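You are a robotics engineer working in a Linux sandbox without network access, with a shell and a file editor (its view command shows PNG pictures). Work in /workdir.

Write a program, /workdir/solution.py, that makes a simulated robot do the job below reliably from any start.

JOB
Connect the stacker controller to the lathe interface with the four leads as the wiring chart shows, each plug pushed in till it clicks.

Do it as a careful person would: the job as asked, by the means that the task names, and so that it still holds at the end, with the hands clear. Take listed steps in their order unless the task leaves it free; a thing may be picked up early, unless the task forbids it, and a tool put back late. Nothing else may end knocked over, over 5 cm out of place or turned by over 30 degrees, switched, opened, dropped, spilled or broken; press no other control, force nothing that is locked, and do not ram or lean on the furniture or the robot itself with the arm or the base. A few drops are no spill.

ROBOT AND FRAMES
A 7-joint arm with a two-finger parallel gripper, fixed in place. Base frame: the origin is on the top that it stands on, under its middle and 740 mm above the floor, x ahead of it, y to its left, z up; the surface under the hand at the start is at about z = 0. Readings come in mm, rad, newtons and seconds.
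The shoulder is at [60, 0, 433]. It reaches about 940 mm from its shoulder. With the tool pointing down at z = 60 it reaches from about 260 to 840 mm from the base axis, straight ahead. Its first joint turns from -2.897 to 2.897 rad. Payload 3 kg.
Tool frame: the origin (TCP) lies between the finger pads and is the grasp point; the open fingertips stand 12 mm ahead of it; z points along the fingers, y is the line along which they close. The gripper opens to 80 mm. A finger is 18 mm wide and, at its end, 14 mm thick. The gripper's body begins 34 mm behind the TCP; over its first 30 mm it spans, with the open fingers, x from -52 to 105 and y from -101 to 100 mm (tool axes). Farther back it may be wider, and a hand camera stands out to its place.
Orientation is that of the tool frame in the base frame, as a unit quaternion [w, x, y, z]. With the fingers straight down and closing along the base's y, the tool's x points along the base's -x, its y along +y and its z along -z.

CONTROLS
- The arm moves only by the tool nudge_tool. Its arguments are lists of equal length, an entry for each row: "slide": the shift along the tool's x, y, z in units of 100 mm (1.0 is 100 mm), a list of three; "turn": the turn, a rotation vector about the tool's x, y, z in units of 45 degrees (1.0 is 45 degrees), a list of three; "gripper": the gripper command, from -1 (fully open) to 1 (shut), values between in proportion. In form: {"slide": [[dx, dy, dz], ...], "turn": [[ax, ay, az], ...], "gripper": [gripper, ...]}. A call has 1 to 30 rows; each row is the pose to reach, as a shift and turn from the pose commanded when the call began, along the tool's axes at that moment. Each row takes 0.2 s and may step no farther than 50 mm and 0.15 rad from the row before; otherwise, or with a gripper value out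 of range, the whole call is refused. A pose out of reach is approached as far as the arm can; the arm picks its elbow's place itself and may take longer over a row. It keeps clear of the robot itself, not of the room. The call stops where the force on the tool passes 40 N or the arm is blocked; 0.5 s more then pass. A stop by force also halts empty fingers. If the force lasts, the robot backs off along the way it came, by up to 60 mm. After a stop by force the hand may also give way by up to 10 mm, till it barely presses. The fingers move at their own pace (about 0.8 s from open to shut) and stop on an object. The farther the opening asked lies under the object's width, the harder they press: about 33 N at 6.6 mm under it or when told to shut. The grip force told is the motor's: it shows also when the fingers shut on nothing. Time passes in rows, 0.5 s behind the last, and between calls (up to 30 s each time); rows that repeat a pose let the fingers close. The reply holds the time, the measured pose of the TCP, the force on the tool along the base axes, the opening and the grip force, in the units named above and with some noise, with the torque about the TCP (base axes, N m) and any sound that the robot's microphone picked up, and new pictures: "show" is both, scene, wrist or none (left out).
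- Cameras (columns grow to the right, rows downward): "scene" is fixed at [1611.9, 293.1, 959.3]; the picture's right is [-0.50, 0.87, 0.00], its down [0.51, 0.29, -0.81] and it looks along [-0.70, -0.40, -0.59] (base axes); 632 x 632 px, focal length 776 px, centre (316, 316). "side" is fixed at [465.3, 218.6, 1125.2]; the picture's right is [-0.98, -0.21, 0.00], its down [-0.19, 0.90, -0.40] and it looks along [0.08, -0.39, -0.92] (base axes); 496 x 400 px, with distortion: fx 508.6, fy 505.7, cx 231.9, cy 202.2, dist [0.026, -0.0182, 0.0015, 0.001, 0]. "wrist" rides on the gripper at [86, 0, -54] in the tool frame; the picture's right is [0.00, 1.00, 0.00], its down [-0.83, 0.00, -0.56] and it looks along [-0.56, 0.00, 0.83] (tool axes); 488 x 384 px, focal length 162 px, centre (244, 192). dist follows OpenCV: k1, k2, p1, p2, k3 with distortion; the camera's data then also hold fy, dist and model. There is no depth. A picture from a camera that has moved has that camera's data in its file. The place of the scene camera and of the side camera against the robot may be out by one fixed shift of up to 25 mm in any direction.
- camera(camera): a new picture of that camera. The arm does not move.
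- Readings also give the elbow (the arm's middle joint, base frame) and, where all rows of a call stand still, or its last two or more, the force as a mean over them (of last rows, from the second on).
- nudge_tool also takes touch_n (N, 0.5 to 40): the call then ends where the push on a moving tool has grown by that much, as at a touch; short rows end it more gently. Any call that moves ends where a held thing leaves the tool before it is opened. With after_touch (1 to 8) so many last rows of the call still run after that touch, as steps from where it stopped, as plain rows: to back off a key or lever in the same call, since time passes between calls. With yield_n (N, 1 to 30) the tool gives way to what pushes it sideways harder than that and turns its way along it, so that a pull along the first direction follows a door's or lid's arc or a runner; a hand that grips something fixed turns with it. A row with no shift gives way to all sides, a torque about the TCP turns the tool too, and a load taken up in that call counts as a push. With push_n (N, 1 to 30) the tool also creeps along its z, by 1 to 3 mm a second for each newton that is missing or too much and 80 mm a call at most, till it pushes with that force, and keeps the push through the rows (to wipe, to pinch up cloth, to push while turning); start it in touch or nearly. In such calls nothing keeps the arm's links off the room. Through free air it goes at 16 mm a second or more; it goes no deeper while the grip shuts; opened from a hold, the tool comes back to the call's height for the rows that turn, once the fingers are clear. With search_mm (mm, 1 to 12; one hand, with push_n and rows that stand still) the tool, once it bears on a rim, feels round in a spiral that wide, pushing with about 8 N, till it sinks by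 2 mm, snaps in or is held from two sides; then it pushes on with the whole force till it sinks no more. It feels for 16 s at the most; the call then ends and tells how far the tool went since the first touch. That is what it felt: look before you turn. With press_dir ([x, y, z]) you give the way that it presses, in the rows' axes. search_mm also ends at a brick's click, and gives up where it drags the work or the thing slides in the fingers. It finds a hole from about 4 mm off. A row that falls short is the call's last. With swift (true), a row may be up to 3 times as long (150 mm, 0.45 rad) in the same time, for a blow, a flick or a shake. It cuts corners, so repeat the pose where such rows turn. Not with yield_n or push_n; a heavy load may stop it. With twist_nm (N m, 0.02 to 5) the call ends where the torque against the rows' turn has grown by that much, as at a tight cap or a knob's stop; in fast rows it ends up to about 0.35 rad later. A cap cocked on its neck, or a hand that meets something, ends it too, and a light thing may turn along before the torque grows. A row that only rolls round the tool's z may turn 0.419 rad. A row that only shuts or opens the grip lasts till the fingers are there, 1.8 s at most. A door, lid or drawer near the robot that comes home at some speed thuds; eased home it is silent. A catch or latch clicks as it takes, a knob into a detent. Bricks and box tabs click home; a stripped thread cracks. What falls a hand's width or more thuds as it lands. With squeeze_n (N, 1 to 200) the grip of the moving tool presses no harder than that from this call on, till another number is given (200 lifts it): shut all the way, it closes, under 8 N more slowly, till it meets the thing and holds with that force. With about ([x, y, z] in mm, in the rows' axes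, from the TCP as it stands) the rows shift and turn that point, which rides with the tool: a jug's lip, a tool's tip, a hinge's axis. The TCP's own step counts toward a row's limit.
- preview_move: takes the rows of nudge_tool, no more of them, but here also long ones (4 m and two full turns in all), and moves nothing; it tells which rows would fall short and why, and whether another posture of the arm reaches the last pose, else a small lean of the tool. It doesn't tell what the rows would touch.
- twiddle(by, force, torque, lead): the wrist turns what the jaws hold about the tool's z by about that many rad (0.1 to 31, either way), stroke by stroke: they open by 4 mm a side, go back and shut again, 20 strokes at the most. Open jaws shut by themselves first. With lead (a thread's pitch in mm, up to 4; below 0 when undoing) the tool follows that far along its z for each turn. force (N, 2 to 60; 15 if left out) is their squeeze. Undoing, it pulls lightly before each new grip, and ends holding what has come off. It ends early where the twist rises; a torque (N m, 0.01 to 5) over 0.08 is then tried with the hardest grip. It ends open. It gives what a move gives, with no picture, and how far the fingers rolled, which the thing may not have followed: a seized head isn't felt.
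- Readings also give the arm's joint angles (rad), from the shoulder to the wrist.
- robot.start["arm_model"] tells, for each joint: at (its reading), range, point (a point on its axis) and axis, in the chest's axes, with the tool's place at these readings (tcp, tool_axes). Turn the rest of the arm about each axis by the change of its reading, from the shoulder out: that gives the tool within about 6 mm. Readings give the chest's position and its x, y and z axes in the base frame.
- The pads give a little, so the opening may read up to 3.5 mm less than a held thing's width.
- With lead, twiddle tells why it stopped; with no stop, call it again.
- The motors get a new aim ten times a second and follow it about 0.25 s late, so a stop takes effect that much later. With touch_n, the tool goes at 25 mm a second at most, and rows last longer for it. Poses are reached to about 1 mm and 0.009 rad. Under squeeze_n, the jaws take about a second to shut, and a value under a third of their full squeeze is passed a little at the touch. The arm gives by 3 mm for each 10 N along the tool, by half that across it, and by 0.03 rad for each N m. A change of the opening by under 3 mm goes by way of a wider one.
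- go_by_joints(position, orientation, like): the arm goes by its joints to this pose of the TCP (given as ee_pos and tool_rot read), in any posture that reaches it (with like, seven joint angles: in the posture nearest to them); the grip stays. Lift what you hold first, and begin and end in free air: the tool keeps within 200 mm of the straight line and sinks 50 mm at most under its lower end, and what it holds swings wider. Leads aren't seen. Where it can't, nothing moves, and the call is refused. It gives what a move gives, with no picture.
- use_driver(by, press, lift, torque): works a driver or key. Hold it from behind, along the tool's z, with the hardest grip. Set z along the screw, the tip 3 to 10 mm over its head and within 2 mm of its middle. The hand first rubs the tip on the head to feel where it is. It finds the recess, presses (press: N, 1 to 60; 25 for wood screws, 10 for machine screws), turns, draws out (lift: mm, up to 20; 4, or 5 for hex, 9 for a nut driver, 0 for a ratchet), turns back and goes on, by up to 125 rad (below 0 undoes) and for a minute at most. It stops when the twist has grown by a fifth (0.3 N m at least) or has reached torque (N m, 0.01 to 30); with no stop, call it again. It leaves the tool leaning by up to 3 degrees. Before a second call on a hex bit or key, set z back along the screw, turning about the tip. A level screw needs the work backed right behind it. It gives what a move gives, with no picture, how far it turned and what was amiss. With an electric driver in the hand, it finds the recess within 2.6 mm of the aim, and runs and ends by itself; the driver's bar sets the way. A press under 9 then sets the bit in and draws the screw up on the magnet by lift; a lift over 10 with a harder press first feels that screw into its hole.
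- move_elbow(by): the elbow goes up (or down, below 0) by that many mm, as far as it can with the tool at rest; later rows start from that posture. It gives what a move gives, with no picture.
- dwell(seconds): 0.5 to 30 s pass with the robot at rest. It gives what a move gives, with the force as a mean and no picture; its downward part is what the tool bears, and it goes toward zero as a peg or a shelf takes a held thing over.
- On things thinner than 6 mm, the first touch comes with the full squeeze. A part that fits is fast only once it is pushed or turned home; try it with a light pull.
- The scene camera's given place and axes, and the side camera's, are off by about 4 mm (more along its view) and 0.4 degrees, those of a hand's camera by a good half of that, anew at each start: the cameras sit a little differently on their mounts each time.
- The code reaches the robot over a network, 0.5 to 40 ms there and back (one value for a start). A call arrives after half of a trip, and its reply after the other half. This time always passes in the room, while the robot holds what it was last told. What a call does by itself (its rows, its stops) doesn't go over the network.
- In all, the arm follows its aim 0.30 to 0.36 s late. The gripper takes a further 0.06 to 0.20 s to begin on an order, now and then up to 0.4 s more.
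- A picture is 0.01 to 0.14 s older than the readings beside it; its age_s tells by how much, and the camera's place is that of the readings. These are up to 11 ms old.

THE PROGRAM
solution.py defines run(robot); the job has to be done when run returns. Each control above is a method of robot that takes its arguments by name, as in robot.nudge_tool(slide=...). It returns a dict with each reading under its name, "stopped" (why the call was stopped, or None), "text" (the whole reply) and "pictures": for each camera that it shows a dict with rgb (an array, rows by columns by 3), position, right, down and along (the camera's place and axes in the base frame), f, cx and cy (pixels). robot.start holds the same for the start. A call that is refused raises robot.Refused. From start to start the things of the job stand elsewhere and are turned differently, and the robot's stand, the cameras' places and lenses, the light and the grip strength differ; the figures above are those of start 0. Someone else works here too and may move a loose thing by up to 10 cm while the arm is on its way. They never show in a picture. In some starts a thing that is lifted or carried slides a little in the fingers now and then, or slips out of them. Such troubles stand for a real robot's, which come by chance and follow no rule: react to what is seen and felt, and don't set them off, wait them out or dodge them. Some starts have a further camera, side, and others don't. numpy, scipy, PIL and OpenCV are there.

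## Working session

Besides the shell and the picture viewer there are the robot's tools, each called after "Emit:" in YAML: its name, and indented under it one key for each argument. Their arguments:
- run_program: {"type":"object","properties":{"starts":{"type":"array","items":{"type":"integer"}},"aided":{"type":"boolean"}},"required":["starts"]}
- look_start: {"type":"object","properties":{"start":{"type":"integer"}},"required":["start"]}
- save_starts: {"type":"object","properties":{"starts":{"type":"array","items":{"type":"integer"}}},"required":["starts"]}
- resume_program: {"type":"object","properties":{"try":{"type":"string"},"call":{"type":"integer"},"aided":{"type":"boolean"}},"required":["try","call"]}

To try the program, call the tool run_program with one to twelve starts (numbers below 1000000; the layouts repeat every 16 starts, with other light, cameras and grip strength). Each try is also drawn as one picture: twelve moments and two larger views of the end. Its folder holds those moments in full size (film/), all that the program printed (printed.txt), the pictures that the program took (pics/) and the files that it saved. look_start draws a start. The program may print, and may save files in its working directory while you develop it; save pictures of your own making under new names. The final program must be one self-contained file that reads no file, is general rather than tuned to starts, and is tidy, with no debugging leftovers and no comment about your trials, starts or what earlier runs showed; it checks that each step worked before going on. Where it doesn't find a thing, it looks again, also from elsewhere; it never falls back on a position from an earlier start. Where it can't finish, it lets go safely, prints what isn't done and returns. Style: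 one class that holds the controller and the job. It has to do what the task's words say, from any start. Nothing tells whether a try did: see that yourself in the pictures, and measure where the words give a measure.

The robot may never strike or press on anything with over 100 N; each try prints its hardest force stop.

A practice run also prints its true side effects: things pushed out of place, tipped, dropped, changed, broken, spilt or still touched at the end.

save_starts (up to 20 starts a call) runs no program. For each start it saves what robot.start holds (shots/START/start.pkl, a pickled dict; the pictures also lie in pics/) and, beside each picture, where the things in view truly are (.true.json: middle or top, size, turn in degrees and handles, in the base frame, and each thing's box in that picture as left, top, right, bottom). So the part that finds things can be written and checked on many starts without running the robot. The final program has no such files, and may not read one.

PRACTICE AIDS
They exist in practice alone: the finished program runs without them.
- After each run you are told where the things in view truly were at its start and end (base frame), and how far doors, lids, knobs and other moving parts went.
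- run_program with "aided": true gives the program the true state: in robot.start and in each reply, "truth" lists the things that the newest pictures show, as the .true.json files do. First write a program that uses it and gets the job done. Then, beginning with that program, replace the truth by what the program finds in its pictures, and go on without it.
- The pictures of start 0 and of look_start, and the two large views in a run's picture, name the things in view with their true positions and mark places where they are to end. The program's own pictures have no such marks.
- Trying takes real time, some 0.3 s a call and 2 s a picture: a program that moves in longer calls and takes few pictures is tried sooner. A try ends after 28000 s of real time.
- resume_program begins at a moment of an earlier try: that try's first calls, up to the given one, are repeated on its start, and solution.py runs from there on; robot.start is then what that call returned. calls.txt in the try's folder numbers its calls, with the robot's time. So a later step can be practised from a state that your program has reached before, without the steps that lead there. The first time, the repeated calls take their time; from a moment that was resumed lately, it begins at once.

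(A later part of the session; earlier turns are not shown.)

```bash
cd /workdir && cat src/f_plan.py
```

```text
# ---------------------------------------------------------------- planning
# A plan holds a spot on a lead, the grasp there and its opening (none for a sweep), the stops that
# the hand then passes, a cost, and the port if it ends at one.

LEANS, ROLLS = np.radians([25, 35]), np.radians([0, 8, -8, 15, -15])
GRIP_AT = 19.0
PLUG_JAWS, CABLE_JAWS = 22.0, 14.0
STAGE_GAP = 35.0
STIFF_PART, LIMP_PART, HANGING_HEIGHT = 75.0, 465.0, 550.0
ZONE_ALONG, ZONE_OUT, SWEEP_OUT = 430.0, 420.0, 130.0
SHIFT_COST, CROWDED_COST, REDO_COST = 90.0, 75.0, 260.0

# Yaw, lean and roll, in degrees, with which the hand may take a lead to shift it.
PLUG_TILTS = [(0, 0, 0), (0, 25, 0), (0, 35, 0), (0, 0, 10), (0, 0, -10)]
CABLE_TILTS = [(0, 0, 0), (0, 25, 0), (0, 35, 0), (20, 0, 0), (-20, 0, 0), (20, 25, 0), (-20, 25, 0)]


def table_grasp(point, heading, lean, roll=0.0):
    """The pose over a point with the fingertips just above the table."""
    z = 12 * np.cos(lean) + 9 * np.abs(np.sin(lean)) + 25 * np.abs(np.sin(roll)) + 1
    return make_pose(point, z, heading, lean, roll)


def plug_grasp(plug, lean):
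    return table_grasp(plug.rear + GRIP_AT * plug.axis, bearing(plug.axis), lean)


def room_for(poses, obstacles, nearest=EASY_SPAN):
    return np.minimum(clearance(poses, obstacles) - 4, reach_margin(poses, nearest))


def stage_pose(port, lean, obstacles):
    """The pose that holds a plug a little before its socket, rolled about the plug where that gives more room."""
    place = port.hole + (STAGE_GAP + PLUG_LENGTH - GRIP_AT) * level(port.facing)
    rise = np.cos(ROLLS[:, None]) * UP - np.sin(ROLLS[:, None]) * box_across(port)
    stages = stepped(make_pose(place, SOCKET_Z, port.facing + np.pi, lean, ROLLS), 9 * rise)
    room = np.min([room_for(stepped(stages, up * UP), obstacles, TIGHT_SPAN) for up in (0, 45)], axis=0)
    homes = stepped(stages, -(STAGE_GAP + NOSE_LENGTH) * level(port.facing))
    return stages[np.argmax(np.minimum(room, 10) - 20 * np.abs(ROLLS) - 100 * (clearance(homes, obstacles) < 3))]


def pose_for_plug(held, port, depth, rise=0.0):
    """The pose that brings the tip of the plug in the hand this deep into the socket, in line with it."""
    tip = port.hole - depth * level(port.facing) + rise * UP
    heading = port.facing + np.pi + np.arcsin(held.axis[1])
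    pose = make_pose(tip, 0, heading, np.arctan2(held.axis[2], held.axis[0]), port.roll)
    pose[:3] = tip - tool_axes(pose) @ (held.rear + PLUG_LENGTH * held.axis)
    return pose


def covered(tops, grid, colours, share=0.4):
    """The points that leads of these colours cover in the maps, for looking up."""
    return cKDTree(grid[np.max([top * (name in colours) for name, top in tops.items()], axis=0) > share][:, :2])


def finger_gap(others, poses, jaws):
    """How far fingers this wide apart, and a plug's nose before them, stay from the points of other leads."""
    outline = [(ahead, left) for ahead in (-9, 2, 13) for left in np.linspace(-jaws / 2 - 14, jaws / 2 + 14, 9)]
    outline = np.array(outline + [(ahead, left) for ahead in (20, 28) for left in (-3, 3)] * (jaws == PLUG_JAWS))
    ahead, left = level(poses[..., None, 3]), level(poses[..., None, 3] + np.pi / 2)
    points = poses[..., None, :3] + outline[:, :1] * ahead + outline[:, 1:] * left
    return others.query(points[..., :2], distance_upper_bound=60)[0].min(axis=-1).clip(max=60) - 2.5


def free_ends(top, grid, plugs, seated):
    """A lead's free ends, each with the cable's line from there on, whether its plug was recognised or not."""
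    def from_plug(plug):
        cable = trace_cable(top, grid, plug.rear[None], bearing(-plug.axis[None]), CABLE_LENGTH)
        return Record(rear=plug.rear, axis=plug.axis, cable=cable, seen=True)

    def from_cable(cable):
        axis = unit(cable[0] - cable[1])
        faint = [p for p in plugs if p.score > 0.75 and np.linalg.norm(p.rear - cable[0]) < 55 and p.axis @ axis > 0.8]
        return from_plug(faint[0]) if faint else Record(rear=cable[0], axis=axis, cable=cable, seen=False)

    clear = [p for p in plugs if p.score > 0.9 + sum(0.12 for port in seated if np.linalg.norm(p.rear - port.hole) < 130)]
    ends = [from_plug(plug) for plug in clear[:2 - len(seated)]]
    if seated and not ends:
        starts = at_height(seated[0].hole, PLUG_RADIUS) + 90 * level(seated[0].facing) + fan((8, 16, 24, 32))
        cable = trace_cable(top, grid, starts, np.full(len(starts), seated[0].facing), CABLE_LENGTH - 40)
        ends = [from_cable(cable[::-1])]
    if not ends and top.max() > 0.3:
        thickest = grid.reshape(-1, 3)[cv2.GaussianBlur(top, (0, 0), 2).argmax()]
        ends = [from_cable(trace_cable(top, grid, np.tile(thickest, (6, 1)), np.arange(6.0), CABLE_LENGTH))]
    return ends + [from_cable(ends[0].cable[::-1])] if len(ends) == 1 and not seated else ends


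def spots_along(lead, end, count):
    """Places where the lead shows: its plug at this end, then points of its cable, link by link."""
    cable = end.cable
    spots = [Record(link=0, point=end.rear + GRIP_AT * end.axis, heading=bearing(end.axis), radius=PLUG_RADIUS)] * end.seen
    return spots + [Record(link=i, point=cable[i], heading=bearing(cable[i - 1] - cable[i + 1]), radius=CABLE_RADIUS)
                    for i in range(2, count) if lead.own.query(cable[i, :2])[0] < 3]


def outside_zone(points, bench):
    offsets = points[..., :3] - bench.middle
    return np.max([np.abs(offsets @ bench.along) - ZONE_ALONG, offsets @ bench.out - ZONE_OUT, -offsets @ bench.out], axis=0)


def awkwardness(plugs, doubt, lead, bench, obstacles):
    """How hard it is to pick up plugs that lie like these, give or take the doubt."""
    grasps = plug_grasp(plugs, LEANS[0])
    room, gap = room_for(grasps, obstacles), finger_gap(lead.others, grasps, PLUG_JAWS)
    return (1.5 * np.clip(doubt - room, 0, 150) + 60 * (room < 0) + np.maximum(doubt / 2 - gap, 0) + 25 * (gap < 1)
            + 3 * np.maximum(outside_zone(plugs.rear, bench), 0))


def leash(z):
    """How far from under the hand's stiff end of a lead its other plug can lie."""
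    return np.sqrt(np.maximum(LIMP_PART ** 2 - (0.9 * z) ** 2, 1))


def towed(plug, ways):
    """Where a plug comes to lie when the lead's other plug is carried along each of the ways."""
    rear = np.tile(plug.rear, (len(ways), 1))
    nose = rear + PLUG_LENGTH * plug.axis
    for hand in np.moveaxis(ways, 1, 0):
        anchor = hand[:, :3] - STIFF_PART * level(hand[:, 3])
        anchor[:, 2] = rear[:, 2]
        away = np.linalg.norm(rear - anchor, axis=1)
        rear = anchor + (rear - anchor) * np.minimum(leash(hand[:, 2]) / away, 1)[:, None]
        nose = rear + PLUG_LENGTH * level(bearing(nose - rear))
    return Record(rear=rear, axis=(nose - rear) / PLUG_LENGTH)


def fan(distances):
    """Level steps of these lengths in all directions, and no step."""
    return np.vstack([0 * UP] + [d * level(np.radians(np.arange(0, 360, 22.5))) for d in distances])


def pose_over(stage, obstacles):
    """The pose from which the hand comes down before a socket."""
    overs = [shifted(stage, ahead, up, left) for ahead, up, left in ((-25, 60, 0), (0, 45, 0), (0, 45, 60), (0, 45, -60))]
    return max(overs, key=lambda over: min(room_for(over, obstacles), 10))


def carrying_stops(grasp, stage, other, obstacles):
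    """Choices of stops from a grasp to before a socket: low ones, and high ones that tow the other plug."""
    outward = level(bearing((grasp + stage)[:3] / 2 - SHOULDER))
    lift, over = shifted(grasp, up=45), pose_over(stage, obstacles)
    between = lift + np.array([[0.2], [0.65]]) * (over - lift)
    stops = [[lift, *(raised(stop, z) for stop in stepped(between, bow * outward)), over, stage]
             for z in (110, 180) for bow in (0, 60, 130)]
    for z in (260, 360, 440) if other else ():
        toward = unit(other.rear - at_height(grasp, PLUG_RADIUS))
        peel = raised(stepped(grasp, 0.8 * (leash(0) - leash(z)) * toward), z)
        stops += [[lift, peel, stepped(peel, step), over, stage] for step in fan((70, 140, 220, 300, 400))
                  if level(bearing(other.rear - peel[:3] - step)) @ other.axis > 0]
    return np.array(stops)


def plan_connections(lead, end, bench, obstacles):
    """Ways to carry this end's plug to its socket that leave the other plug where it can be picked up."""
    other = next((other for other in lead.ends if other is not end), None)
    port = max(lead.ports, key=lambda port: port.hole @ (end.rear - end.cable[-1]))
    plans = []
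    for grasp in (plug_grasp(end, lean) for lean in LEANS):
        room, gap = room_for(grasp, obstacles), finger_gap(lead.others, grasp, PLUG_JAWS)
        if not end.seen or room < 0:
            continue
        stops = carrying_stops(grasp, stage_pose(port, grasp[4], obstacles), other, obstacles)
        shares = np.linspace(0, 1, 9)[1:, None]
        ways = (stops[:, :-1, None] * (1 - shares) + stops[:, 1:, None] * shares).reshape(len(stops), -1, 6)
        cost = 0.03 * np.linalg.norm(np.diff(stops[..., :3], axis=1), axis=2).sum(axis=1) + 40 * (grasp[4] - LEANS[0])
        cost += max(15 - room, 0) + 2 * max(6 - gap, 0) + CROWDED_COST * (gap < 0)
        if other:
            plugs = towed(other, ways)
            doubt = np.minimum(8 + 0.5 * np.linalg.norm(plugs.rear - other.rear, axis=1), 60)
            cost += awkwardness(plugs, doubt, lead, bench, obstacles) + 40 * (not other.seen) * (doubt < 30)
            cost += 0.15 * np.maximum(350 - np.linalg.norm(plugs.rear - port.hole, axis=1), 0)
        cost += 0.3 * np.maximum(-reach_margin(ways).min(axis=1), 0)
        usable = (reach_margin(ways, TIGHT_SPAN).min(axis=1) > 0) & (outside_zone(stops[:, 2], bench) < 50)
        best = [i for i in np.argsort(cost) if usable[i]][:30]
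        best = [i for i in best if clearance(ways[i], obstacles).min() > 2]
        plans += [Record(lead=lead, plug=end, spot=spots_along(lead, end, 1)[0], grasp=grasp, jaws=PLUG_JAWS, port=port,
                         crowded=gap < 0, stops=stops[i], cost=cost[i]) for i in best[:4] + best[6:15:4]]
    return plans


def plan_shifts(lead, end, bench, obstacles):
    """Ways to take the lead at or near this end and lay the end where its plug can be picked up."""
    steps = np.repeat(fan((40, 75, 110, 150, 200, 260)), 5, axis=0)
    turns = np.resize(np.radians([-50, -25, 0, 25, 50]), len(steps))
    effort, plans = SHIFT_COST + 37 + 0.12 * np.linalg.norm(steps, axis=1), []
    for other in lead.ends:
        if np.linalg.norm(other.rear - end.rear) > 0.85 * CABLE_LENGTH:
            along = unit(other.rear - end.rear)
            dragged = Record(rear=other.rear + 0.8 * np.outer(steps @ along, along), axis=other.axis)
            trouble = awkwardness(dragged, 30, lead, bench, obstacles)
            effort += 0.4 * (trouble - trouble[0]) + 0.2 * np.maximum(steps @ along, 0)
    for spot in spots_along(lead, end, 18):
        point, link, jaws = spot.point, spot.link, CABLE_JAWS if spot.link else PLUG_JAWS
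        yaws, leans, rolls = np.radians(2 * (CABLE_TILTS if link else PLUG_TILTS)).T
        grasps = table_grasp(point, spot.heading + yaws + np.repeat([0, np.pi], len(yaws) // 2), leans, rolls)
        room, gap = room_for(grasps, obstacles), finger_gap(lead.others, grasps, jaws)
        ease = np.minimum(room, 25) + 2 * np.minimum(gap, 6) - 50 * np.abs(yaws) - 10 * leans - 100 * np.abs(rolls)
        ease -= CROWDED_COST * (gap < 0) * (4 if link else 0.7)
        for k in [k for k in np.argsort(-ease) if room[k] > 0][:2]:
            goals = stepped(grasps[k], steps) + np.outer(turns, np.arange(6) == 3)
            plugs = Record(rear=point + steps + Rotation.from_rotvec(np.outer(turns, UP)).apply(end.rear - point),
                           axis=level(bearing(end.axis) + turns))
            inward = end.cable[min(link + 12, len(end.cable) - 1)]
            bend = wrap(bearing(point + steps - inward) - bearing(point - inward) - turns)
            sideways = np.abs(steps @ level(spot.heading + np.pi / 2)) + link * LINK * np.abs(turns)
            cost = effort - ease[k] + awkwardness(plugs, 30 + 2 * link, lead, bench, obstacles) + 2 * link
            cost += 30 * bend ** 2 + 0.5 * sideways * (link / 10) ** 2
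            cost += np.maximum(4 - finger_gap(lead.others, goals, jaws), 0)
            cost += 80 * (finger_gap(lead.fixed, np.linspace(grasps[k], goals, 9)[3:], jaws).min(axis=0) < 0)
            usable = (room_for(goals, obstacles) > 10) & (np.linalg.norm(plugs.rear - end.rear, axis=1) > 35)
            for port in lead.seated:
                usable &= np.linalg.norm(point + steps - port.hole, axis=1) < CABLE_LENGTH - link * LINK - 10
            for i in [i for i in np.argsort(cost) if usable[i]][:10]:
                stops = np.array([shifted(grasps[k], up=65), shifted(goals[i], up=65), shifted(goals[i], up=15)])
                if clearance(through(grasps[k], stops, SLOW), obstacles).min() > 3:
                    plans.append(Record(lead=lead, plug=end, spot=spot, grasp=grasps[k], jaws=jaws, port=None,
                                        crowded=gap[k] < 0, stops=stops, cost=cost[i]))
                    break
    return plans


def plan_sweeps(lead, end, bench, obstacles):
    """Ways to draw a lead that lies too close along the boxes away from them, with the shut fingers."""
    gain, plans = SWEEP_OUT - (end.rear - bench.middle) @ bench.out, []
    trouble = awkwardness(Record(rear=end.rear + gain * bench.out, axis=end.axis), 0, lead, bench, obstacles)
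    for spot, (turn, leans) in product(spots_along(lead, end, 14), ((0, [0, -12, -24]), (np.pi, [25, 34]))):
        out = (spot.point - bench.middle) @ bench.out
        if min(gain, SWEEP_OUT - out) < 25 or abs(level(spot.heading) @ bench.out) > 0.5:
            continue
        leans, yaws = np.radians(np.meshgrid(leans, [0, 20, -20])).reshape(2, -1)
        behind = spot.radius * (1 + np.abs(leans)) + 13 + 14 * np.abs(yaws) - 10 * np.abs(leans)
        starts = table_grasp(spot.point - np.outer(behind, bench.out), bearing(bench.out) + turn + yaws, leans)
        goals = stepped(starts, np.outer(SWEEP_OUT - out + behind, bench.out))
        room = np.minimum(room_for(starts, obstacles), room_for(goals, obstacles))
        ease = np.minimum(room, 10) - 20 * np.abs(leans) - 5 * np.abs(yaws)
        for k in [k for k in np.argsort(-ease) if room[k] > 0][:1]:
            way = line(starts[k], goals[k], SLOW)
            cost = SHIFT_COST + 55 + trouble - ease[k] + 4 * abs(spot.link - 2)
            cost += 40 * (finger_gap(lead.others, starts[k], 0) < 0)
            cost += 15 * (finger_gap(lead.others, way, 0).min() < 0) + 120 * (finger_gap(lead.fixed, way, 0).min() < 0)
            plans.append(Record(lead=lead, plug=end, spot=spot, grasp=starts[k], jaws=0.0, port=None,
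                                crowded=True, stops=goals[k, None], cost=cost))
    return plans


def plan_redoing(lead, port, tried, bench, obstacles):
    """Ways to pull the plug out of this port, lift the lead till its free end hangs clear of the others,
    set that end down in the open and plug the lead in again."""
    grasp, stage = (pose_for_plug(port.grip, port, depth) for depth in (NOSE_LENGTH, -STAGE_GAP))
    over, plans = pose_over(stage, obstacles), []
    for along, out in product((-100, 20, 140, 260), (280, 380)):
        high = make_pose(bench.middle + along * bench.along + out * bench.out, HANGING_HEIGHT, *stage[3:5])
        if room_for(line(over, high, FAST), obstacles, TIGHT_SPAN).min() > 0:
            away = at_height(shifted(high, ahead=-STIFF_PART)[:3] - over[:3], 0)
            rear = at_height(over, PLUG_RADIUS) + min(np.linalg.norm(away), leash(0)) * unit(away)
            cost = REDO_COST + awkwardness(Record(rear=rear, axis=unit(away)), 60, lead, bench, obstacles) / 4
            cost += 0.2 * max(320 - (rear - bench.middle) @ bench.out, 0)
            cost += 60 * sum(not old.plug and np.linalg.norm(old.stops[2, :3] - high[:3]) < 110 for old in tried)
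            plans.append(Record(lead=lead, plug=None, grasp=grasp, port=port, cost=cost,
                                stops=np.array([stage, over, high, over, stage])))
    return plans


def plan_for(lead, tried, bench, obstacles):
    """The ways to go on with a lead. Those like ones already tried cost more. Half connected leads
    come first, then those with no room for the hand at either plug, then those close before the sockets."""
    def repeats(plan):
        begun = [old.begun for old in tried
                 if (old.port is None) == (plan.port is None) and np.linalg.norm(plan.grasp[:2] - old.grasp[:2]) < 30]
        return begun.count(True) + min(begun.count(False), 2)

    plans = [plan for end in lead.ends for plan in plan_connections(lead, end, bench, obstacles)]
    if not any(plan.cost < SHIFT_COST and not repeats(plan) for plan in plans):
        stuck = [end for end in lead.ends if all(plan.plug is not end or plan.crowded or repeats(plan) for plan in plans)]
        plans += [plan for end in stuck for planner in (plan_shifts, plan_sweeps)
                  for plan in planner(lead, end, bench, obstacles)]
        plans += [plan for port in lead.seated for plan in plan_redoing(lead, port, tried, bench, obstacles)]
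    cramped = all(room_for(plug_grasp(end, lean), obstacles) < 0 for end in lead.ends for lean in LEANS)
    for plan in plans:
        if not (lead.seated or cramped):
            offsets = plan.plug.cable - bench.middle
            nearness = np.maximum(offsets @ bench.out, np.abs(offsets @ bench.along) - BOX_WIDTH)
            plan.cost += 1.5 * min(np.quantile(nearness, 0.25), 150)
        plan.cost += 70 * repeats(plan)
        plan.cost += 0 if plan.port else 25 * sum(not old.port and old.begun for old in tried)
    return plans
```

```bash
cd /workdir && cat src/g_job.py
```

```text
# ---------------------------------------------------------------- the robot and its job

PUSH_STIFFNESS, SIDE_STIFFNESS = 2.1, 7.0
HOME_FORCE, SNAG_FORCE = 18.0, 5.0
SEATED_GAP, LOOSE_GAP, GAP_SPREAD = 2.2, 3.0, 0.9
TRAVEL_HEIGHTS = (95.0, 140.0, 200.0, 300.0)
MOST_STEPS = 45

# Where the hand looks for the boxes from: side of the leads (degrees), height, way out from the leads, lean (degrees).
BOX_LOOKS = [(0, 140, 90, 45), (0, 140, 10, 45), (0, 200, 50, 34), (180, 200, 50, 34), (0, 140, 170, 45),
             (180, 140, 90, 45)]


class Setback(Exception):
    """A step did not work out."""


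class Wirer:
    def __init__(self, robot):
        self.robot = robot
        self.arm = arm_of(robot.start)
        self.mount = np.zeros(6)
        self.width = PLUG_JAWS
        self.boxes, self.chart, self.bench, self.ports = [], None, None, []
        self.held = self.taken_at = None
        self.tugged, self.pressed_again = False, []
        self.tried = {colour: [] for colour in COLOURS}
        self.note(robot.start)

    # ------------------------------------------------------------ moving

    def note(self, reply):
        """Takes the measured pose over from a reply."""
        self.reply = reply
        self.tugged |= 'pop' in str(reply.get('heard'))
        if 'left the tool' in str(reply.get('stopped')):
            self.held = self.taken_at = None
        self.axes = Rotation.from_quat(np.roll(reply['tool_rot'], -1)).as_matrix()
        self.joints, place = np.array(reply['joint angles']), np.array(reply['ee_pos'])
        self.pose = make_pose(place, place[2], bearing(self.axes[:, 1]) + np.pi / 2,
                              np.arctan2(self.axes[2, 0], -self.axes[2, 2]), np.arcsin(self.axes[2, 1]))

    def as_rows(self, poses):
        turns = Rotation.from_matrix(self.axes.T @ tool_axes(poses)).as_rotvec()
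        return {'slide': ((poses[:, :3] - self.pose[:3]) @ self.axes / 100).tolist(),
                'turn': (turns / (np.pi / 4)).tolist(), 'gripper': [1 - self.width / 40] * len(poses)}

    def follow(self, rows, hold=0, **options):
        """Runs the rows. Returns whether a touch ended them, where one was asked for."""
        rows = np.vstack([rows] + [rows[-1]] * hold)
        for part in np.array_split(rows, -(-len(rows) // 22)):
            self.note(self.robot.nudge_tool(**self.as_rows(part), **options))
            if self.reply['stopped'] and options:
                return True
            if self.reply['stopped'] or 'out of reach' in self.reply['text']:
                raise Setback(f"the arm fell short: {self.reply['stopped'] or 'out of reach'}")
        return False

    def move(self, goal, step=SLOW, hold=0, **options):
        return self.follow(line(self.pose, goal, step), hold, **options)

    def stay(self, rows=3, **options):
        still = [[0.0, 0.0, 0.0]] * rows
        self.note(self.robot.nudge_tool(slide=still, turn=still, gripper=[1 - self.width / 40] * rows, **options))
        if self.reply['stopped'] and not options:
            raise Setback(f"the hand was stopped: {self.reply['stopped']}")

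    def settle(self, goal):
        """Goes the last bit to the goal and corrects what is left."""
        for _ in range(3):
            self.move(goal, hold=1)
            if np.linalg.norm(self.pose[:3] - goal[:3]) < 0.7:
                return

    def set_jaws(self, width):
        self.width = width
        self.stay()
        return self.reply['opening']

    def things(self):
        """The boxes, the chart and the seated plugs as obstacles."""
        found = [upright_block(at_height(box.middle, 0), box.facing, BOX_DEPTH, BOX_WIDTH, BOX_HEIGHT)
                 for box in self.boxes]
        if self.chart:
            right, up = chart_axes(self.chart.facing)
            corner = self.chart.foot + 8 * level(self.chart.facing) - (CHART_WIDTH / 2 + 15) * right
            found.append(block(corner, [right, up, np.cross(up, right)], [CHART_WIDTH + 30, CHART_LENGTH + 15, 180]))
        return found + [upright_block(at_height(port.hole, 0), port.facing, -50, 16, SOCKET_Z + 8)
                        for port in self.ports if port.seated]

    def obstacles(self):
        return ROBOT_BLOCKS + self.things()

    def routes(self, start, goal, step):
        """Ways from start to goal, up, across and down, that are clear of everything."""
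        obstacles = self.obstacles()
        needed = min(clearance(np.array([start, goal]), obstacles).min() - 2, 8)
        for height in TRAVEL_HEIGHTS:
            for bulge in (0, 70):
                across = line(raised(start, height), raised(goal, height), step, bulge)
                rows = np.vstack([line(start, raised(start, height), step / 2), across,
                                  line(raised(goal, height), goal, step / 2)])
                if clearance(across, obstacles).min() > 15 and clearance(rows, obstacles).min() > needed:
                    yield rows

    def suits(self, rows):
        """Whether the arm can follow the rows from its present posture with room to spare."""
        now = ease_along(self.arm, self.joints, [self.pose], self.things())
        return ease_along(self.arm, self.joints, rows, self.things()) > np.clip(now - 0.02, 0, 0.07)

    def in_reach(self, rows):
        """Whether the arm can follow the rows at all, as the robot itself tells."""
        fewer = rows[np.linspace(0, len(rows) - 1, min(len(rows), 30)).round().astype(int)]
        return 'every row is in reach' in self.robot.preview_move(**self.as_rows(fewer))['text']

    def glide(self, goal, step=FAST, then=()):
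        """Goes to the goal in rows if the arm's posture suits them and the rows that are to follow."""
        for rows in self.routes(self.pose, goal, step):
            if self.suits([*rows, *then]):
                self.follow(rows, hold=1)
                return True
        return False

    def way_up(self, height):
        """Rows that lift the hand to this height, if need be on a slant, or None."""
        obstacles = self.obstacles()
        needed = min(clearance(self.pose, obstacles) - 2, 8)
        ways = [line(self.pose, raised(stepped(self.pose, step), height), FAST / 2) for step in fan((80, 160))]
        ways = [rows for rows in ways if clearance(rows, obstacles).min() > needed]
        return next(chain(filter(self.suits, ways), filter(self.in_reach, ways)), None)

    def swing(self, goal, then=()):
        """Goes over the goal by the joints, into a posture that suits the rows to follow, and down to it."""
        def clear_from(joints):
            path = [forward(self.arm, q) for q in np.linspace(joints, posture, 20)]
            return all(hand_clearance(at.place, at.axes, obstacles) > 25 and at.place[2] > height - 45 for at in path)

        obstacles = self.obstacles()
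        for height, out in ((160, 0), (240, 0), (160, 90), (240, 90), (320, 120)):
            over = raised(stepped(goal, out * level(bearing(goal[:3] - SHOULDER))), height)
            descent = line(over, goal, FAST / 2)
            if reach_margin(over) < -10 or clearance(descent, obstacles).min() < 2:
                continue
            posture = best_posture(self.arm, np.array([over, *descent, *then]), self.things())
            rise = None if posture is None else self.way_up(height)
            if rise is None or not clear_from(step_toward(self.arm, self.joints, rise[-1], 20)[0]):
                continue
            self.follow(rise)
            if clear_from(self.joints) and self.go_by_joints(over, posture):
                self.move(goal, FAST / 2, hold=1)
                return True
        return False

    def go_by_joints(self, goal, posture):
        """Returns False, and stays, where the robot refuses."""
        turn = np.roll(Rotation.from_matrix(tool_axes(goal)).as_quat(), 1).tolist()
        try:
            self.note(self.robot.go_by_joints(position=goal[:3].tolist(), orientation=turn, like=posture.tolist()))
        except self.robot.Refused:
            return False
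        if self.reply['stopped']:
            raise Setback(f"the arm was stopped: {self.reply['stopped']}")
        return True

    def reach(self, goal, then=()):
        """Takes the empty hand to the goal. Returns False, and stays, where there is no clear way."""
        if reach_margin(goal, TIGHT_SPAN) < -10 or clearance(goal, self.obstacles()) < 2:
            return False
        return self.glide(goal, FAST, then) or self.swing(goal, then)

    def travel(self, goals):
        """Takes the empty hand to the first of the goals that it can reach, if need be with no room to spare."""
        if any(self.reach(goal) for goal in goals):
            return
        ways = (rows for goal in goals if clearance(goal, self.obstacles()) > 8
                for rows in self.routes(self.pose, goal, FAST))
        rows = next(filter(self.in_reach, ways), None)
        if rows is None:
            raise Setback('no clear way to where the hand has to go')
        self.follow(rows, hold=1)

    def back_off(self):
        """Takes the empty hand out from the boxes, so that a loop that leans on the fingers lies down again."""
        bench = self.bench
        along = (self.pose[:3] - bench.middle) @ bench.along
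        for out, aside in product((240, 190), (along / 2, 0, 100, -100)):
            goal = make_pose(bench.middle + aside * bench.along + out * bench.out, 110, *self.pose[3:5])
            if clearance(goal, self.obstacles()) > 15 and self.glide(goal):
                return

    # ------------------------------------------------------------ looking

    def look(self):
        return remounted(make_view(self.robot.camera(camera='wrist')['pictures']['wrist']), self.mount)

    def look_down(self, point, z, heading, lean=34):
        """A picture of the table from over the point, or from as near there as the arm gets."""
        out = level(bearing(point - SHOULDER))
        span = (point - SHOULDER) @ out
        point = point + (np.clip(span, 370, 700) - span) * out
        self.travel([make_pose(point + d * out, z, heading, np.radians(lean)) for d in (0, 40, -40, 80, -80, 130, -130)])
        return self.look()

    def find_leads_area(self, scene):
        area = find_work_area(scene)
        for azimuth in np.radians([0, 60, 120, -60, -120]):
            if not area:
                area = find_work_area(self.look_down(SHOULDER + 450 * level(azimuth), 340, azimuth - np.pi / 2))
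        if not area:
            raise Setback('the leads were not found')
        return area

    def find_boxes(self, area, facing):
        """Finds the boxes beside the leads and measures them. Returns a picture of each box's face."""
        for turn, z, out, lean in BOX_LOOKS:
            way = facing + np.radians(turn)
            try:
                views = [self.look_down(area.middle + along * area.along + out * level(way), z, way + np.pi, lean)
                         for along in (-130, 180)]
                rows = find_socket_rows(views, area.middle - 150 * level(way), way)
                if rows:
                    self.boxes = rows
                    return self.measure_boxes(way)
            except Setback as setback:
                print(f'Looking again: {setback}.')
        raise Setback('the boxes were not found')

    def look_over(self, box, aside):
        middle = box.middle + 40 * level(box.facing) + aside * box_across(box)
        self.travel([make_pose(middle + d * box_across(box), z, box.facing, 0) for z in (130, 160) for d in (0, -40, 40)])
        return self.look()

    def look_before(self, box, aside):
        middle, out = box.middle + aside * box_across(box), level(box.facing)
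        self.travel([make_pose(middle + d * out, z, box.facing + np.pi + np.radians(turn), np.radians(lean))
                     for d, z, lean in ((130, 62, 50), (130, 90, 42), (105, 100, 34)) for turn in (0, 25, -25)])
        return self.look()

    def measure_boxes(self, facing):
        """Fits the boxes and the camera's mount to close pictures, and returns one of each box's face."""
        views = [self.look_over(box, 0) for box in self.boxes]
        rows = find_socket_rows(views, (self.boxes[0].middle + self.boxes[1].middle) / 2, facing)
        if not rows or any(np.linalg.norm(row.middle - box.middle) > 25 for row, box in zip(rows, self.boxes)):
            raise Setback('the sockets are not where they seemed to be')
        for aside in (0, 30, -30):
            views += [self.look_over(box, aside) for box in self.boxes if aside]
            faces = [self.look_before(box, aside) for box in self.boxes[::-1]][::-1]
            views += faces
            fit = fit_boxes(views, self.boxes)
            if fit and fit.spread < 0.45:
                self.mount, self.boxes = fit.mount, fit.boxes
                return [remounted(face, self.mount) for face in faces]
        raise Setback('the sockets could not be measured')

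    def look_for_chart(self, turn):
        facing, middle = bearing(self.bench.out), self.bench.middle + 10 * turn * self.bench.along
        if self.chart:
            facing, middle = self.chart.facing, self.chart.foot + 80 * chart_axes(self.chart.facing)[0]
        self.travel([make_pose(middle + d * level(facing + t), 170, facing + t + np.pi, np.radians(lean))
                     for lean in (60, 50) for d in (170, 230, 300) for t in np.radians([turn, turn + 20, turn + 40, turn - 30])])
        return self.look()

    def read_chart(self, scene, faces):
        """Lists the eight sockets with the colour that belongs in each."""
        labels = [socket_words(face, box) for face, box in zip(faces, self.boxes)]
        colours, likeness = np.zeros((4, 4)), np.zeros((2, 4, 4))
        sightings = [(scene, self.chart)] if self.chart else []
        for turn in (15, 45, -15):
            view = self.look_for_chart(turn)
            chart = find_chart(view, self.bench.middle, bearing(self.bench.out))
            if chart:
                self.chart = chart
                sightings.append((view, chart))
            for seen_in, seen in sightings:
                bars, words = chart_rows(seen_in, seen)
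                colours += bars
                likeness += [[[word_likeness(word, label) for label in row] for word in words] for row in labels]
            sightings = []
            lathe = int(np.argmax([scores.max(axis=1).sum() for scores in likeness]))
            (tints, tint_lead), (names, name_lead) = best_pairing(colours), best_pairing(likeness[lathe])
            if tint_lead > 0.5 and name_lead > 0.25:
                break
        if min(tint_lead, name_lead) < 0.1:
            raise Setback('the wiring chart could not be read')
        for row in range(4):
            for side, box, k in (('stacker', self.boxes[1 - lathe], row), ('lathe', self.boxes[lathe], names[row])):
                self.ports.append(Record(colour=list(COLOURS)[tints[row]], side=side, hole=sockets_of(box)[k],
                                         facing=box.facing, roll=0.0, seated=False, grip=None))
< truncated lines 291-334 >
...along + 310 * bench.out for along in (-170, 180)]
        places.sort(key=lambda place: np.linalg.norm(place - self.pose[:3]))
        views = [self.look_down(place, 215, heading, 28) for place in places]
        leads = self.leads_in(views)
        unclear = [end.rear for lead in sorted(leads, key=lambda lead: not lead.seated) for end in lead.ends
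                   if not end.seen or finger_gap(lead.fixed, plug_grasp(end, LEANS[0]), PLUG_JAWS) < 5]
        unclear += [bench.middle + 400 * bench.out for lead in leads if not lead.ends]
        for point in unclear[:2]:
            with suppress(Setback):
                views.append(self.look_down(point + 60 * bench.out, 160, heading, 28))
        return self.leads_in(views) if unclear else leads

    # ------------------------------------------------------------ handling a lead

    def aim(self, plan):
        """Looks from just over the planned grasp. Returns the corrected grasp, and the plug if it is one."""
        colour, spot, view, plug = plan.lead.colour, plan.spot, self.look(), None
        right = level(spot.heading - np.pi / 2)
        grid = plane_grid(at_height(spot.point, spot.radius), right, level(spot.heading), 140, 140, MAP_STEP)
        tops = self.colour_maps(view, grid)
        if plan.port:
            near = [p for p in distinct(find_plugs(tops[colour], grid))
                    if np.linalg.norm(p.rear - plan.plug.rear) < 25 and p.axis @ plan.plug.axis > 0.8]
            plug = near and fit_plug(view, colour, near[0], (5, 5, 0.2))
            if not plug:
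                raise Setback(f'the {colour} plug is not where it was seen')
            grasp = plug_grasp(plug, plan.grasp[4])
        else:
            profile = tops[colour][32:39, 25:46].mean(axis=0)
            if profile.max() < 0.25:
                raise Setback(f'the {colour} lead is not where it was seen')
            grasp = stepped(plan.grasp, MAP_STEP * (np.median(np.flatnonzero(profile > profile.max() / 2)) - 10) * right)
        gap = finger_gap(covered(tops, grid, set(COLOURS) - {colour}), grasp, plan.jaws)
        if clearance(grasp, self.obstacles()) < 1 or (gap < -1.5 and not plan.crowded):
            raise Setback(f'there is no room for the fingers at the {colour} lead')
        if plan.jaws == PLUG_JAWS:
            grasp[2] += 2 * CABLE_RADIUS if gap < 0 else 0.8
        return grasp, plug

    def take(self, plan):
        """Lowers the fingers to the table and, unless they are to sweep the lead along, shuts them on it."""
        grasp, plug = self.aim(plan)
        self.width = plan.jaws
        self.settle(shifted(grasp, up=17))
        touched = self.move(grasp, step=1.5, hold=1, touch_n=3)
        if touched and self.pose[2] > plan.grasp[2] + (5.6 if plan.jaws == PLUG_JAWS else 2):
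            raise Setback('the fingers landed on something')
        if touched or self.pose[2] < grasp[2] - 0.4:
            self.move(shifted(self.pose, up=0.8), hold=1)
        least, most = (0.8, 5.5) if plan.spot.link else (10, 15)
        if plan.jaws and not least < self.set_jaws(0) < most:
            raise Setback(f'the fingers did not get hold of the {plan.lead.colour} lead')
        self.taken_at = self.pose
        if plug:
            rear, axis = (plug.rear - self.pose[:3]) @ self.axes, plug.axis @ self.axes
            self.held = Record(rear=rear * [1, 0, 1], axis=unit(axis * [1, 0, 1]))

    def carry(self, rows):
        """Takes the held lead along the rows. Where it catches on something, the hand goes back."""
        way = np.vstack([self.pose, rows])
        if not self.follow(rows, hold=1, touch_n=SNAG_FORCE):
            return
        if self.taken_at is None:
            raise Setback('the lead slipped out of the fingers')
        self.tugged = True
        done = np.linalg.norm((way - self.pose) * np.repeat([1, 100], 3), axis=1).argmin()
        self.follow(through(self.pose, way[:max(done, 1)][::-1][:3], CARRY))
        raise Setback('the lead caught on something')

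    def held_plug(self):
        if not self.held:
            raise Setback('the plug slipped out of the fingers')
        return Record(rear=self.pose[:3] + self.axes @ self.held.rear, axis=self.axes @ self.held.axis)

    def measure_held(self, colour):
        """Sees whether the plug has shifted in the fingers."""
        view = self.look()
        plug = fit_plug(view, colour, self.held_plug(), (6, 0.05, 0.002))
        if not plug:
            raise Setback(f'the {colour} plug does not sit right in the fingers')
        sight = view.place - plug.rear - COLOUR_END * plug.axis
        self.held = Record(rear=(plug.rear - self.pose[:3]) @ self.axes, axis=plug.axis @ self.axes,
                           sight=sight @ self.axes * [1, 0, 1] / (sight @ plug.axis))

    def let_go(self):
        """Lays down what the hand holds where it is, and draws the open fingers back so that no loop stays on them."""
        if self.taken_at is not None:
            with suppress(Setback):
                self.move(np.r_[self.pose[:2], self.taken_at[2] + 1, self.pose[3:]], step=4, touch_n=3)
        self.held = self.taken_at = None
        if not self.width:
            self.set_jaws(min(self.reply['opening'] + 9, 80))
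        if self.pose[2] < TRAVEL_HEIGHTS[0]:
            back = stepped(self.pose, -50 * self.axes[:, 2])
            self.move(back if clearance(back, self.obstacles()) > 3 else shifted(self.pose, up=40))
        self.width = PLUG_JAWS

    def depth_in(self, port):
        plug = self.held_plug()
        return (port.hole - plug.rear - PLUG_LENGTH * plug.axis) @ level(port.facing)

    def push(self, way, **options):
        """Moves on by this much along the held plug, giving way to a load from the side. Returns whether it clicked."""
        axis = self.held_plug().axis
        aside = (self.force() + self.push_force() * axis) / SIDE_STIFFNESS
        self.move(stepped(self.pose, way * axis + aside), step=2, hold=2, **options)
        return bool(self.reply.get('heard'))

    def force(self):
        return np.array(self.reply.get('mean force', self.reply['ft_force']))

    def push_force(self):
        return -self.force() @ self.held_plug().axis

    def enter(self, port):
        """Brings the plug's nose into the socket, feeling for the hole where it meets the rim.
        A plug that meets the box early sits nearer to the camera, along its line of sight, than it seemed."""
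        for rise in (0, 0, 6, -6):
            self.settle(pose_for_plug(self.held, port, -10, rise))
            self.push(15, touch_n=10)
            if self.depth_in(port) < -1.5:
                self.held.rear -= self.depth_in(port) * self.held.sight
            elif self.depth_in(port) < 2:
                self.stay(push_n=9, search_mm=5, press_dir=self.held.axis.tolist())
            if self.depth_in(port) > 2:
                return
            self.push(-12)
        raise Setback(f'the {port.colour} plug did not enter its socket')

    def push_home(self, port):
        """Pushes the plug in till it clicks or is at its stop. Returns whether it did."""
        clicked = False
        for force in (HOME_FORCE, 1.5 * HOME_FORCE):
            if not clicked:
                clicked = self.push(NOSE_LENGTH - self.depth_in(port) + (force - self.push_force()) / PUSH_STIFFNESS)
        self.push(1 - self.push_force() / PUSH_STIFFNESS)
        return clicked or self.depth_in(port) > NOSE_LENGTH - 1.5

    def leave_plug(self):
        self.held = self.taken_at = None
        self.set_jaws(PLUG_JAWS)
        self.move(shifted(self.pose, ahead=-8, up=40))
        self.back_off()

    def plug_in(self, port):
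        """Puts the held plug into its socket. One that slips out of the fingers in there is looked at next."""
        self.measure_held(port.colour)
        if clearance(pose_for_plug(self.held, port, NOSE_LENGTH), self.obstacles()) < 2:
            raise Setback(f'the hand has no room to push the {port.colour} plug home')
        self.enter(port)
        port.grip = self.held
        try:
            port.seated = self.push_home(port)
        finally:
            if not self.held:
                port.seated = self.tugged = True
        if not port.seated:
            raise Setback(f'the {port.colour} plug did not click')
        self.leave_plug()

    def grip_in_socket(self, port, grasp):
        self.settle(shifted(grasp, up=20))
        if self.move(grasp, step=4, hold=1, touch_n=4) or not 10 < self.set_jaws(0) < 15:
            raise Setback(f'the fingers did not get hold of the {port.colour} plug in its socket')
        self.held = port.grip

    def unplug(self, port, grasp):
        """Pulls the plug straight out. Should it have to be laid down, that is to be in the open."""
        self.grip_in_socket(port, grasp)
        self.tugged = True
        self.push(-2 * NOSE_LENGTH)
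        port.seated = False
        self.taken_at = table_grasp(self.bench.middle + 260 * self.bench.out, *self.pose[3:5])

    def carry_out(self, plan):
        if plan.plug:
            self.take(plan)
        else:
            self.unplug(plan.port, plan.grasp)
        self.carry(through(self.pose, plan.stops, CARRY))
        if plan.port:
            plan.port.roll = plan.stops[-1, 5]
            self.plug_in(plan.port)
        else:
            self.let_go()

    def press_again(self, port, gap):
        """Takes hold of a plug that stands this far out of its socket and pushes it home."""
        grasp = pose_for_plug(port.grip, port, NOSE_LENGTH - gap)
        above = shifted(grasp, ahead=-8, up=40)
        if not self.reach(above, then=through(above, [grasp, shifted(grasp, ahead=gap + NOSE_LENGTH)], SLOW)):
            raise Setback(f'the hand cannot get to the {port.colour} plug in its socket')
        self.grip_in_socket(port, grasp)
        self.pressed_again.append((port.colour, port.side))
        self.push_home(port)
        self.leave_plug()

    def recover(self):
        """Puts back what the hand still holds and rises."""
        if self.reply['opening'] < 0.8:
            self.held = self.taken_at = None
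        with suppress(Setback):
            if self.taken_at is not None and np.linalg.norm(self.pose[:2] - self.taken_at[:2]) > 10:
                if self.held and any(self.depth_in(port) > -25 for port in self.ports):
                    self.move(shifted(self.pose, ahead=-25), step=4)
                ways = self.routes(self.pose, shifted(self.taken_at, up=25), CARRY)
                for rows in islice(filter(self.suits, ways), 1):
                    self.carry(rows)
        with suppress(Setback):
            self.let_go()

    # ------------------------------------------------------------ the job

    def gaps_at(self, box):
        """The box's ports that should hold a plug, each with how far it stands out, or None where none shows."""
        out = level(box.facing)
        ports = [port for port in self.ports if port.seated and np.linalg.norm(port.hole - box.middle) < BOX_WIDTH / 2]
        gaps = [None] * len(ports)
        for aside, z in ((0, 135), (45, 150), (-45, 150)):
            if None in gaps:
                view = self.look_down(box.middle + 110 * out + aside * box_across(box), z, box.facing + np.pi, 30)
                gaps = [gap_at(view, port) if gap is None else gap for port, gap in zip(ports, gaps)]
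                self.back_off()
        return ports, gaps

    def check_seats(self):
        """Looks at the plugs that were pushed home and sees to loose ones. Returns whether all were in order."""
        in_order = True
        for box in self.boxes:
            ports, gaps = self.gaps_at(box)
            measured = [gap for gap in gaps if gap is not None]
            most = min(SEATED_GAP, np.median(measured) + GAP_SPREAD) if measured else SEATED_GAP
            for port, gap in zip(ports, gaps):
                if gap is None:
                    port.seated = in_order = False
                elif gap > (LOOSE_GAP if (port.colour, port.side) in self.pressed_again else most):
                    self.press_again(port, gap)
                    in_order = False
        self.tugged = not in_order
        return in_order

    def rise_clear(self):
        """Lifts the hand higher than a plugged lead can stand, feeling for one that hangs on it."""
        rows = self.way_up(TRAVEL_HEIGHTS[-1])
        if rows is not None and self.follow(rows, touch_n=3):
            self.tugged = True
            self.back_off()
            raise Setback('a lead hung on the hand')

    def step(self):
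        """Looks at the leads and carries out the best plan that the arm can follow."""
        self.pressed_again.clear()
        obstacles = self.obstacles()
        plans = [plan for lead in self.see_leads() for plan in plan_for(lead, self.tried[lead.colour], self.bench, obstacles)]
        for plan in sorted(plans, key=lambda plan: plan.cost):
            tried, above = self.tried[plan.lead.colour], shifted(plan.grasp, up=40)
            home = [shifted(plan.stops[-1], ahead=STAGE_GAP + 2 * NOSE_LENGTH)] if plan.port else []
            plan.begun = self.reach(above, then=through(above, [plan.grasp, *plan.stops, *home], FAST))
            tried.append(plan)
            if plan.begun:
                self.carry_out(plan)
                if plan.port and plan.plug:
                    tried.clear()
                return
        raise Setback('none of the free plugs can be got hold of')

    def work(self):
        """Does the job. Returns whether every plug was seen to be home at the end."""
        self.survey()
        for _ in range(MOST_STEPS):
            try:
                if not (self.tugged or all(port.seated for port in self.ports)):
                    self.step()
                elif self.check_seats() and all(port.seated for port in self.ports):
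                    self.rise_clear()
                    return True
            except (Setback, self.robot.Refused) as setback:
                print(f'Trying again: {setback}.')
                self.recover()
        return False

    def give_up(self):
        """Lets go of anything still held, lifts the hand clear and tells what is left to do."""
        if not self.ports:
            print('Not done: no lead is connected.')
            return
        with suppress(Setback, self.robot.Refused):
            self.let_go()
            self.back_off()
            self.rise_clear()
        missing = [f'the {port.colour} lead at the {port.side}' for port in self.ports if not port.seated]
        print(f"Not done: {', '.join(missing) or 'the last check that every plug is home and the hand is free'}.")

    def run(self):
        try:
            if self.work():
                print('All four leads are connected as the chart shows.')
                return
        except Exception as trouble:
            print(f'Stopped: {trouble}.')
        self.give_up()


def run(robot):
    Wirer(robot).run()
```

```bash
cd /workdir && cp -r src tmp/src_038 && tmp/build.sh main && cat tmp/main.py && sed -n 288,336p src/g_job.py && cat tmp/dbg.py
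```

```text
built
_wk = Wirer.work
def _wk2(s):
    try: return _wk(s)
    except Exception:
        LOG(_tb.format_exc()); raise
Wirer.work = _wk2
def main(w):
    globals()['MOST_STEPS'] = 32
    w.run(); print('steps', sum(e.kind == 'look' for e in _EV))
            for side, box, k in (('stacker', self.boxes[1 - lathe], row), ('lathe', self.boxes[lathe], names[row])):
                self.ports.append(Record(colour=list(COLOURS)[tints[row]], side=side, hole=sockets_of(box)[k],
                                         facing=box.facing, roll=0.0, seated=False, grip=None))

    def survey(self):
        scene = make_view(self.robot.start['pictures']['scene'])
        area = self.find_leads_area(scene)
        side = np.cross(UP, area.along)
        facing = bearing(side * np.sign(side @ (scene.place - area.middle)))
        self.chart = find_chart(scene, area.middle, facing)
        faces = self.find_boxes(area, facing)
        near, far = (at_height(box.middle, 0) for box in self.boxes)
        self.bench = Record(middle=(near + far) / 2, along=unit(far - near),
                            out=unit(level(self.boxes[0].facing) + level(self.boxes[1].facing)))
        self.read_chart(scene, faces)

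    def colour_maps(self, view, grid):
        """Each lead's colour on a grid over the table, without what stands on it."""
        shown = ~hidden(view.place, grid, self.things())
        return {colour: sample(view, image, grid) * shown for colour, image in colour_images(view.rgb).items()}

    def leads_in(self, views):
        """The leads that still have a free end, as these views show them."""
        bench, leads = self.bench, []
        grid = plane_grid(bench.middle + 220 * bench.out + PLUG_RADIUS * UP, bench.along,
                          np.cross(UP, bench.along), 1300, 680, MAP_STEP)
        maps = [self.colour_maps(view, grid) for view in views]
        tops = {colour: np.max([m[colour] for m in maps], axis=0) for colour in COLOURS}
        nearest = np.argmin([np.linalg.norm(grid - view.place, axis=2) for view in views], axis=0)
        steepest = {colour: np.choose(nearest, [m[colour] for m in maps]) for colour in COLOURS}
        plugged = {port.colour for port in self.ports if port.seated}
        shown = {colour: steepest[colour] if colour in plugged else tops[colour] for colour in COLOURS}
        for colour in COLOURS:
            ports, seated = ([port for port in self.ports if port.colour == colour and port.seated == state]
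                             for state in (False, True))
            if ports:
                plugs = distinct([plug for m in maps for plug in find_plugs(m[colour], grid)])
                others = set(COLOURS) - {colour}
                leads.append(Record(colour=colour, ports=ports, seated=seated, own=covered(tops, grid, {colour}, 0.25),
                                    others=covered(shown, grid, others), fixed=covered(shown, grid, others & plugged),
                                    ends=free_ends(tops[colour], grid, plugs, seated)))
        return leads

    def see_leads(self):
        """Looks the table over, and again from nearer where a plug does not show or lies among plugged leads."""
        bench, heading = self.bench, bearing(-self.bench.out)
        places = [bench.middle + along * bench.along + 310 * bench.out for along in (-170, 180)]
        places.sort(key=lambda place: np.linalg.norm(place - self.pose[:3]))
        views = [self.look_down(place, 215, heading, 28) for place in places]


# ======== development harness
import pickle as _pk, time as _time, traceback as _tb
np.set_printoptions(suppress=True, precision=1, linewidth=250, legacy='1.25')
_LOG = []
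_F = None
def LOG(*a):
    global _F
    if _F is None: _F = open('log.txt', 'w')
    print(*a, file=_F); _F.flush()
class Spy:
    def __init__(s, r): s.r = r; s.start = r.start; s.Refused = r.Refused; s.n = 0; _LOG.append(('start', {}, r.start))
    def __getattr__(s, name):
        f = getattr(s.r, name)
        def g(**k):
            s.n += 1
            try: o = f(**k)
            except Exception as e:
                LOG('   #%d' % s.n, name, 'EXC', e); raise
            _LOG.append((name, k, o))
            opts = {a: b for a, b in k.items() if a not in ('slide', 'turn', 'gripper', 'position', 'orientation')}
            if 'like' in opts: opts['like'] = np.round(opts['like'], 1).tolist()
            if 'ee_pos' in o:
                LOG('   #%d' % s.n, name[:5], len(k.get('slide', [])), opts or '', 't', o['t'], o['ee_pos'], 'F', o['ft_force'], 'w', o['opening'], 'j', np.round(o['joint angles'], 1), o.get('heard') or '', (o['stopped'] or '')[:70])
            elif name == 'camera': LOG('   #%d' % s.n, name, 'pic', len(_LOG) - 1)
            elif 'every row is in reach' not in o['text']: LOG('   #%d' % s.n, name, o['text'][:300].replace('\n', ' | '))
            return o
        return g
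def _fmt(v):
    if isinstance(v, Record):
        return '{' + ' '.join(f'{k}={_fmt(x)}' for k, x in vars(v).items() if k not in ('rgb', 'points', 'axes', 'centre', 'f', 'top', 'grid', 'others', 'cable', 'ports', 'stops', 'own', 'fixed', 'grip')) + '}'
    if isinstance(v, np.ndarray):
        if v.size == 6: return str(np.r_[v[:3], np.degrees(v[3:])])
        if v.size == 3 and abs(np.linalg.norm(v) - 1) < 1e-6: return '<%.1f,%.1f>' % (np.degrees(bearing(v)), np.degrees(np.arcsin(v[2])))
        return str(v) if v.size < 17 else f'arr{v.shape}'
    if isinstance(v, (float, np.floating)): return '%.2f' % v
    if isinstance(v, (list, tuple)): return '[' + ', '.join(_fmt(x) for x in v[:8]) + ']'
    if isinstance(v, dict): return '{' + ', '.join(f'{k}:{_fmt(x)}' for k, x in v.items()) + '}'
    return str(v)
def _spy(f, name, args=False):
    def g(*a, **k):
        if args: LOG('>', name)
        t = _time.process_time()
        try: r = f(*a, **k)
        except Setback as e:
            LOG('!', name, e); raise
        if r is not None or name == 'fit_plug': LOG('=', name, _fmt(r)[:900], '(%.1fs)' % (_time.process_time() - t))
        return r
    return g
for _n in 'find_work_area find_chart find_socket_rows fit_boxes fit_plug best_pairing gap_at'.split():
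    if _n in globals(): globals()[_n] = _spy(globals()[_n], _n)
for _n in 'take enter push_home recover see_leads read_chart check_seats press_again'.split():
    if hasattr(Wirer, _n): setattr(Wirer, _n, _spy(getattr(Wirer, _n), _n, True))
for _n in 'depth_in push_force'.split(): setattr(Wirer, _n, _spy(getattr(Wirer, _n), _n))
_mh = Wirer.measure_held
def _mh2(s, *a, **k):
    r = _mh(s, *a, **k); h = s.held; T = tool_axes(np.array([0, 0, 0, 0, s.pose[4], 0]))
    LOG('  HELD tip', np.round(T @ (h.rear + 53 * h.axis), 2).tolist(), 'rear', np.round(T @ h.rear, 2).tolist()); return r
Wirer.measure_held = _mh2
_EV = []
_co = Wirer.carry_out
def _co2(s, plan):
    other = [e for e in plan.lead.ends if e is not plan.plug]
    pred = towed(other[0], through(plan.grasp, plan.stops, 30)[None]) if other and plan.port else None
    ev = Record(at=len(_LOG), colour=plan.lead.colour, kind=plan.port.side if plan.port else 'shift' if plan.jaws else 'sweep', grasp=plan.grasp, stops=plan.stops, cost=plan.cost, pred=pred, err='', other=other[0].rear if other else None)
    _EV.append(ev); LOG('@ PLAN', len(_EV) - 1, ev.colour, ev.kind, 'cost %.0f' % plan.cost, _fmt(plan.grasp), 'top %.0f' % plan.stops[:, 2].max())
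    try: return _co(s, plan)
    except Setback as e:
        ev.err = str(e); LOG('! plan', e); raise
Wirer.carry_out = _co2
_sl = Wirer.see_leads
def _sl2(s):
    n = len(_LOG); r = _sl(s)
    _EV.append(Record(kind='look', pics=[i for i in range(n, len(_LOG)) if _LOG[i][0] == 'camera'], ends=[(l.colour, e.rear, e.axis, e.seen) for l in r for e in l.ends]))
    return r
Wirer.see_leads = _sl2
def _dump():
    _pk.dump(_EV, open('ev.pkl', 'wb'))
    for _, _, o in _LOG:
        for p in o.get('pictures', {}).values():
            if isinstance(p['rgb'], np.ndarray) and p['rgb'].ndim == 3: p['rgb'] = cv2.imencode('.png', p['rgb'])[1].tobytes()
    _pk.dump(_LOG, open('log.pkl', 'wb'))
def run(robot):
    if 'arm_model' not in robot.start: globals()['arm_of'] = lambda s: None
    t = _time.time(); w = Wirer(Spy(robot))
    try: main(w)
    except Exception:
        LOG(_tb.format_exc()); print(_tb.format_exc()[-200:])
    _pk.dump({k: v for k, v in vars(w).items() if k not in ('robot', 'reply', 'tried', 'survey')}, open('state.pkl', 'wb'))
    _dump(); print('real %.0f' % (_time.time() - t), 'calls', w.robot.n)
```

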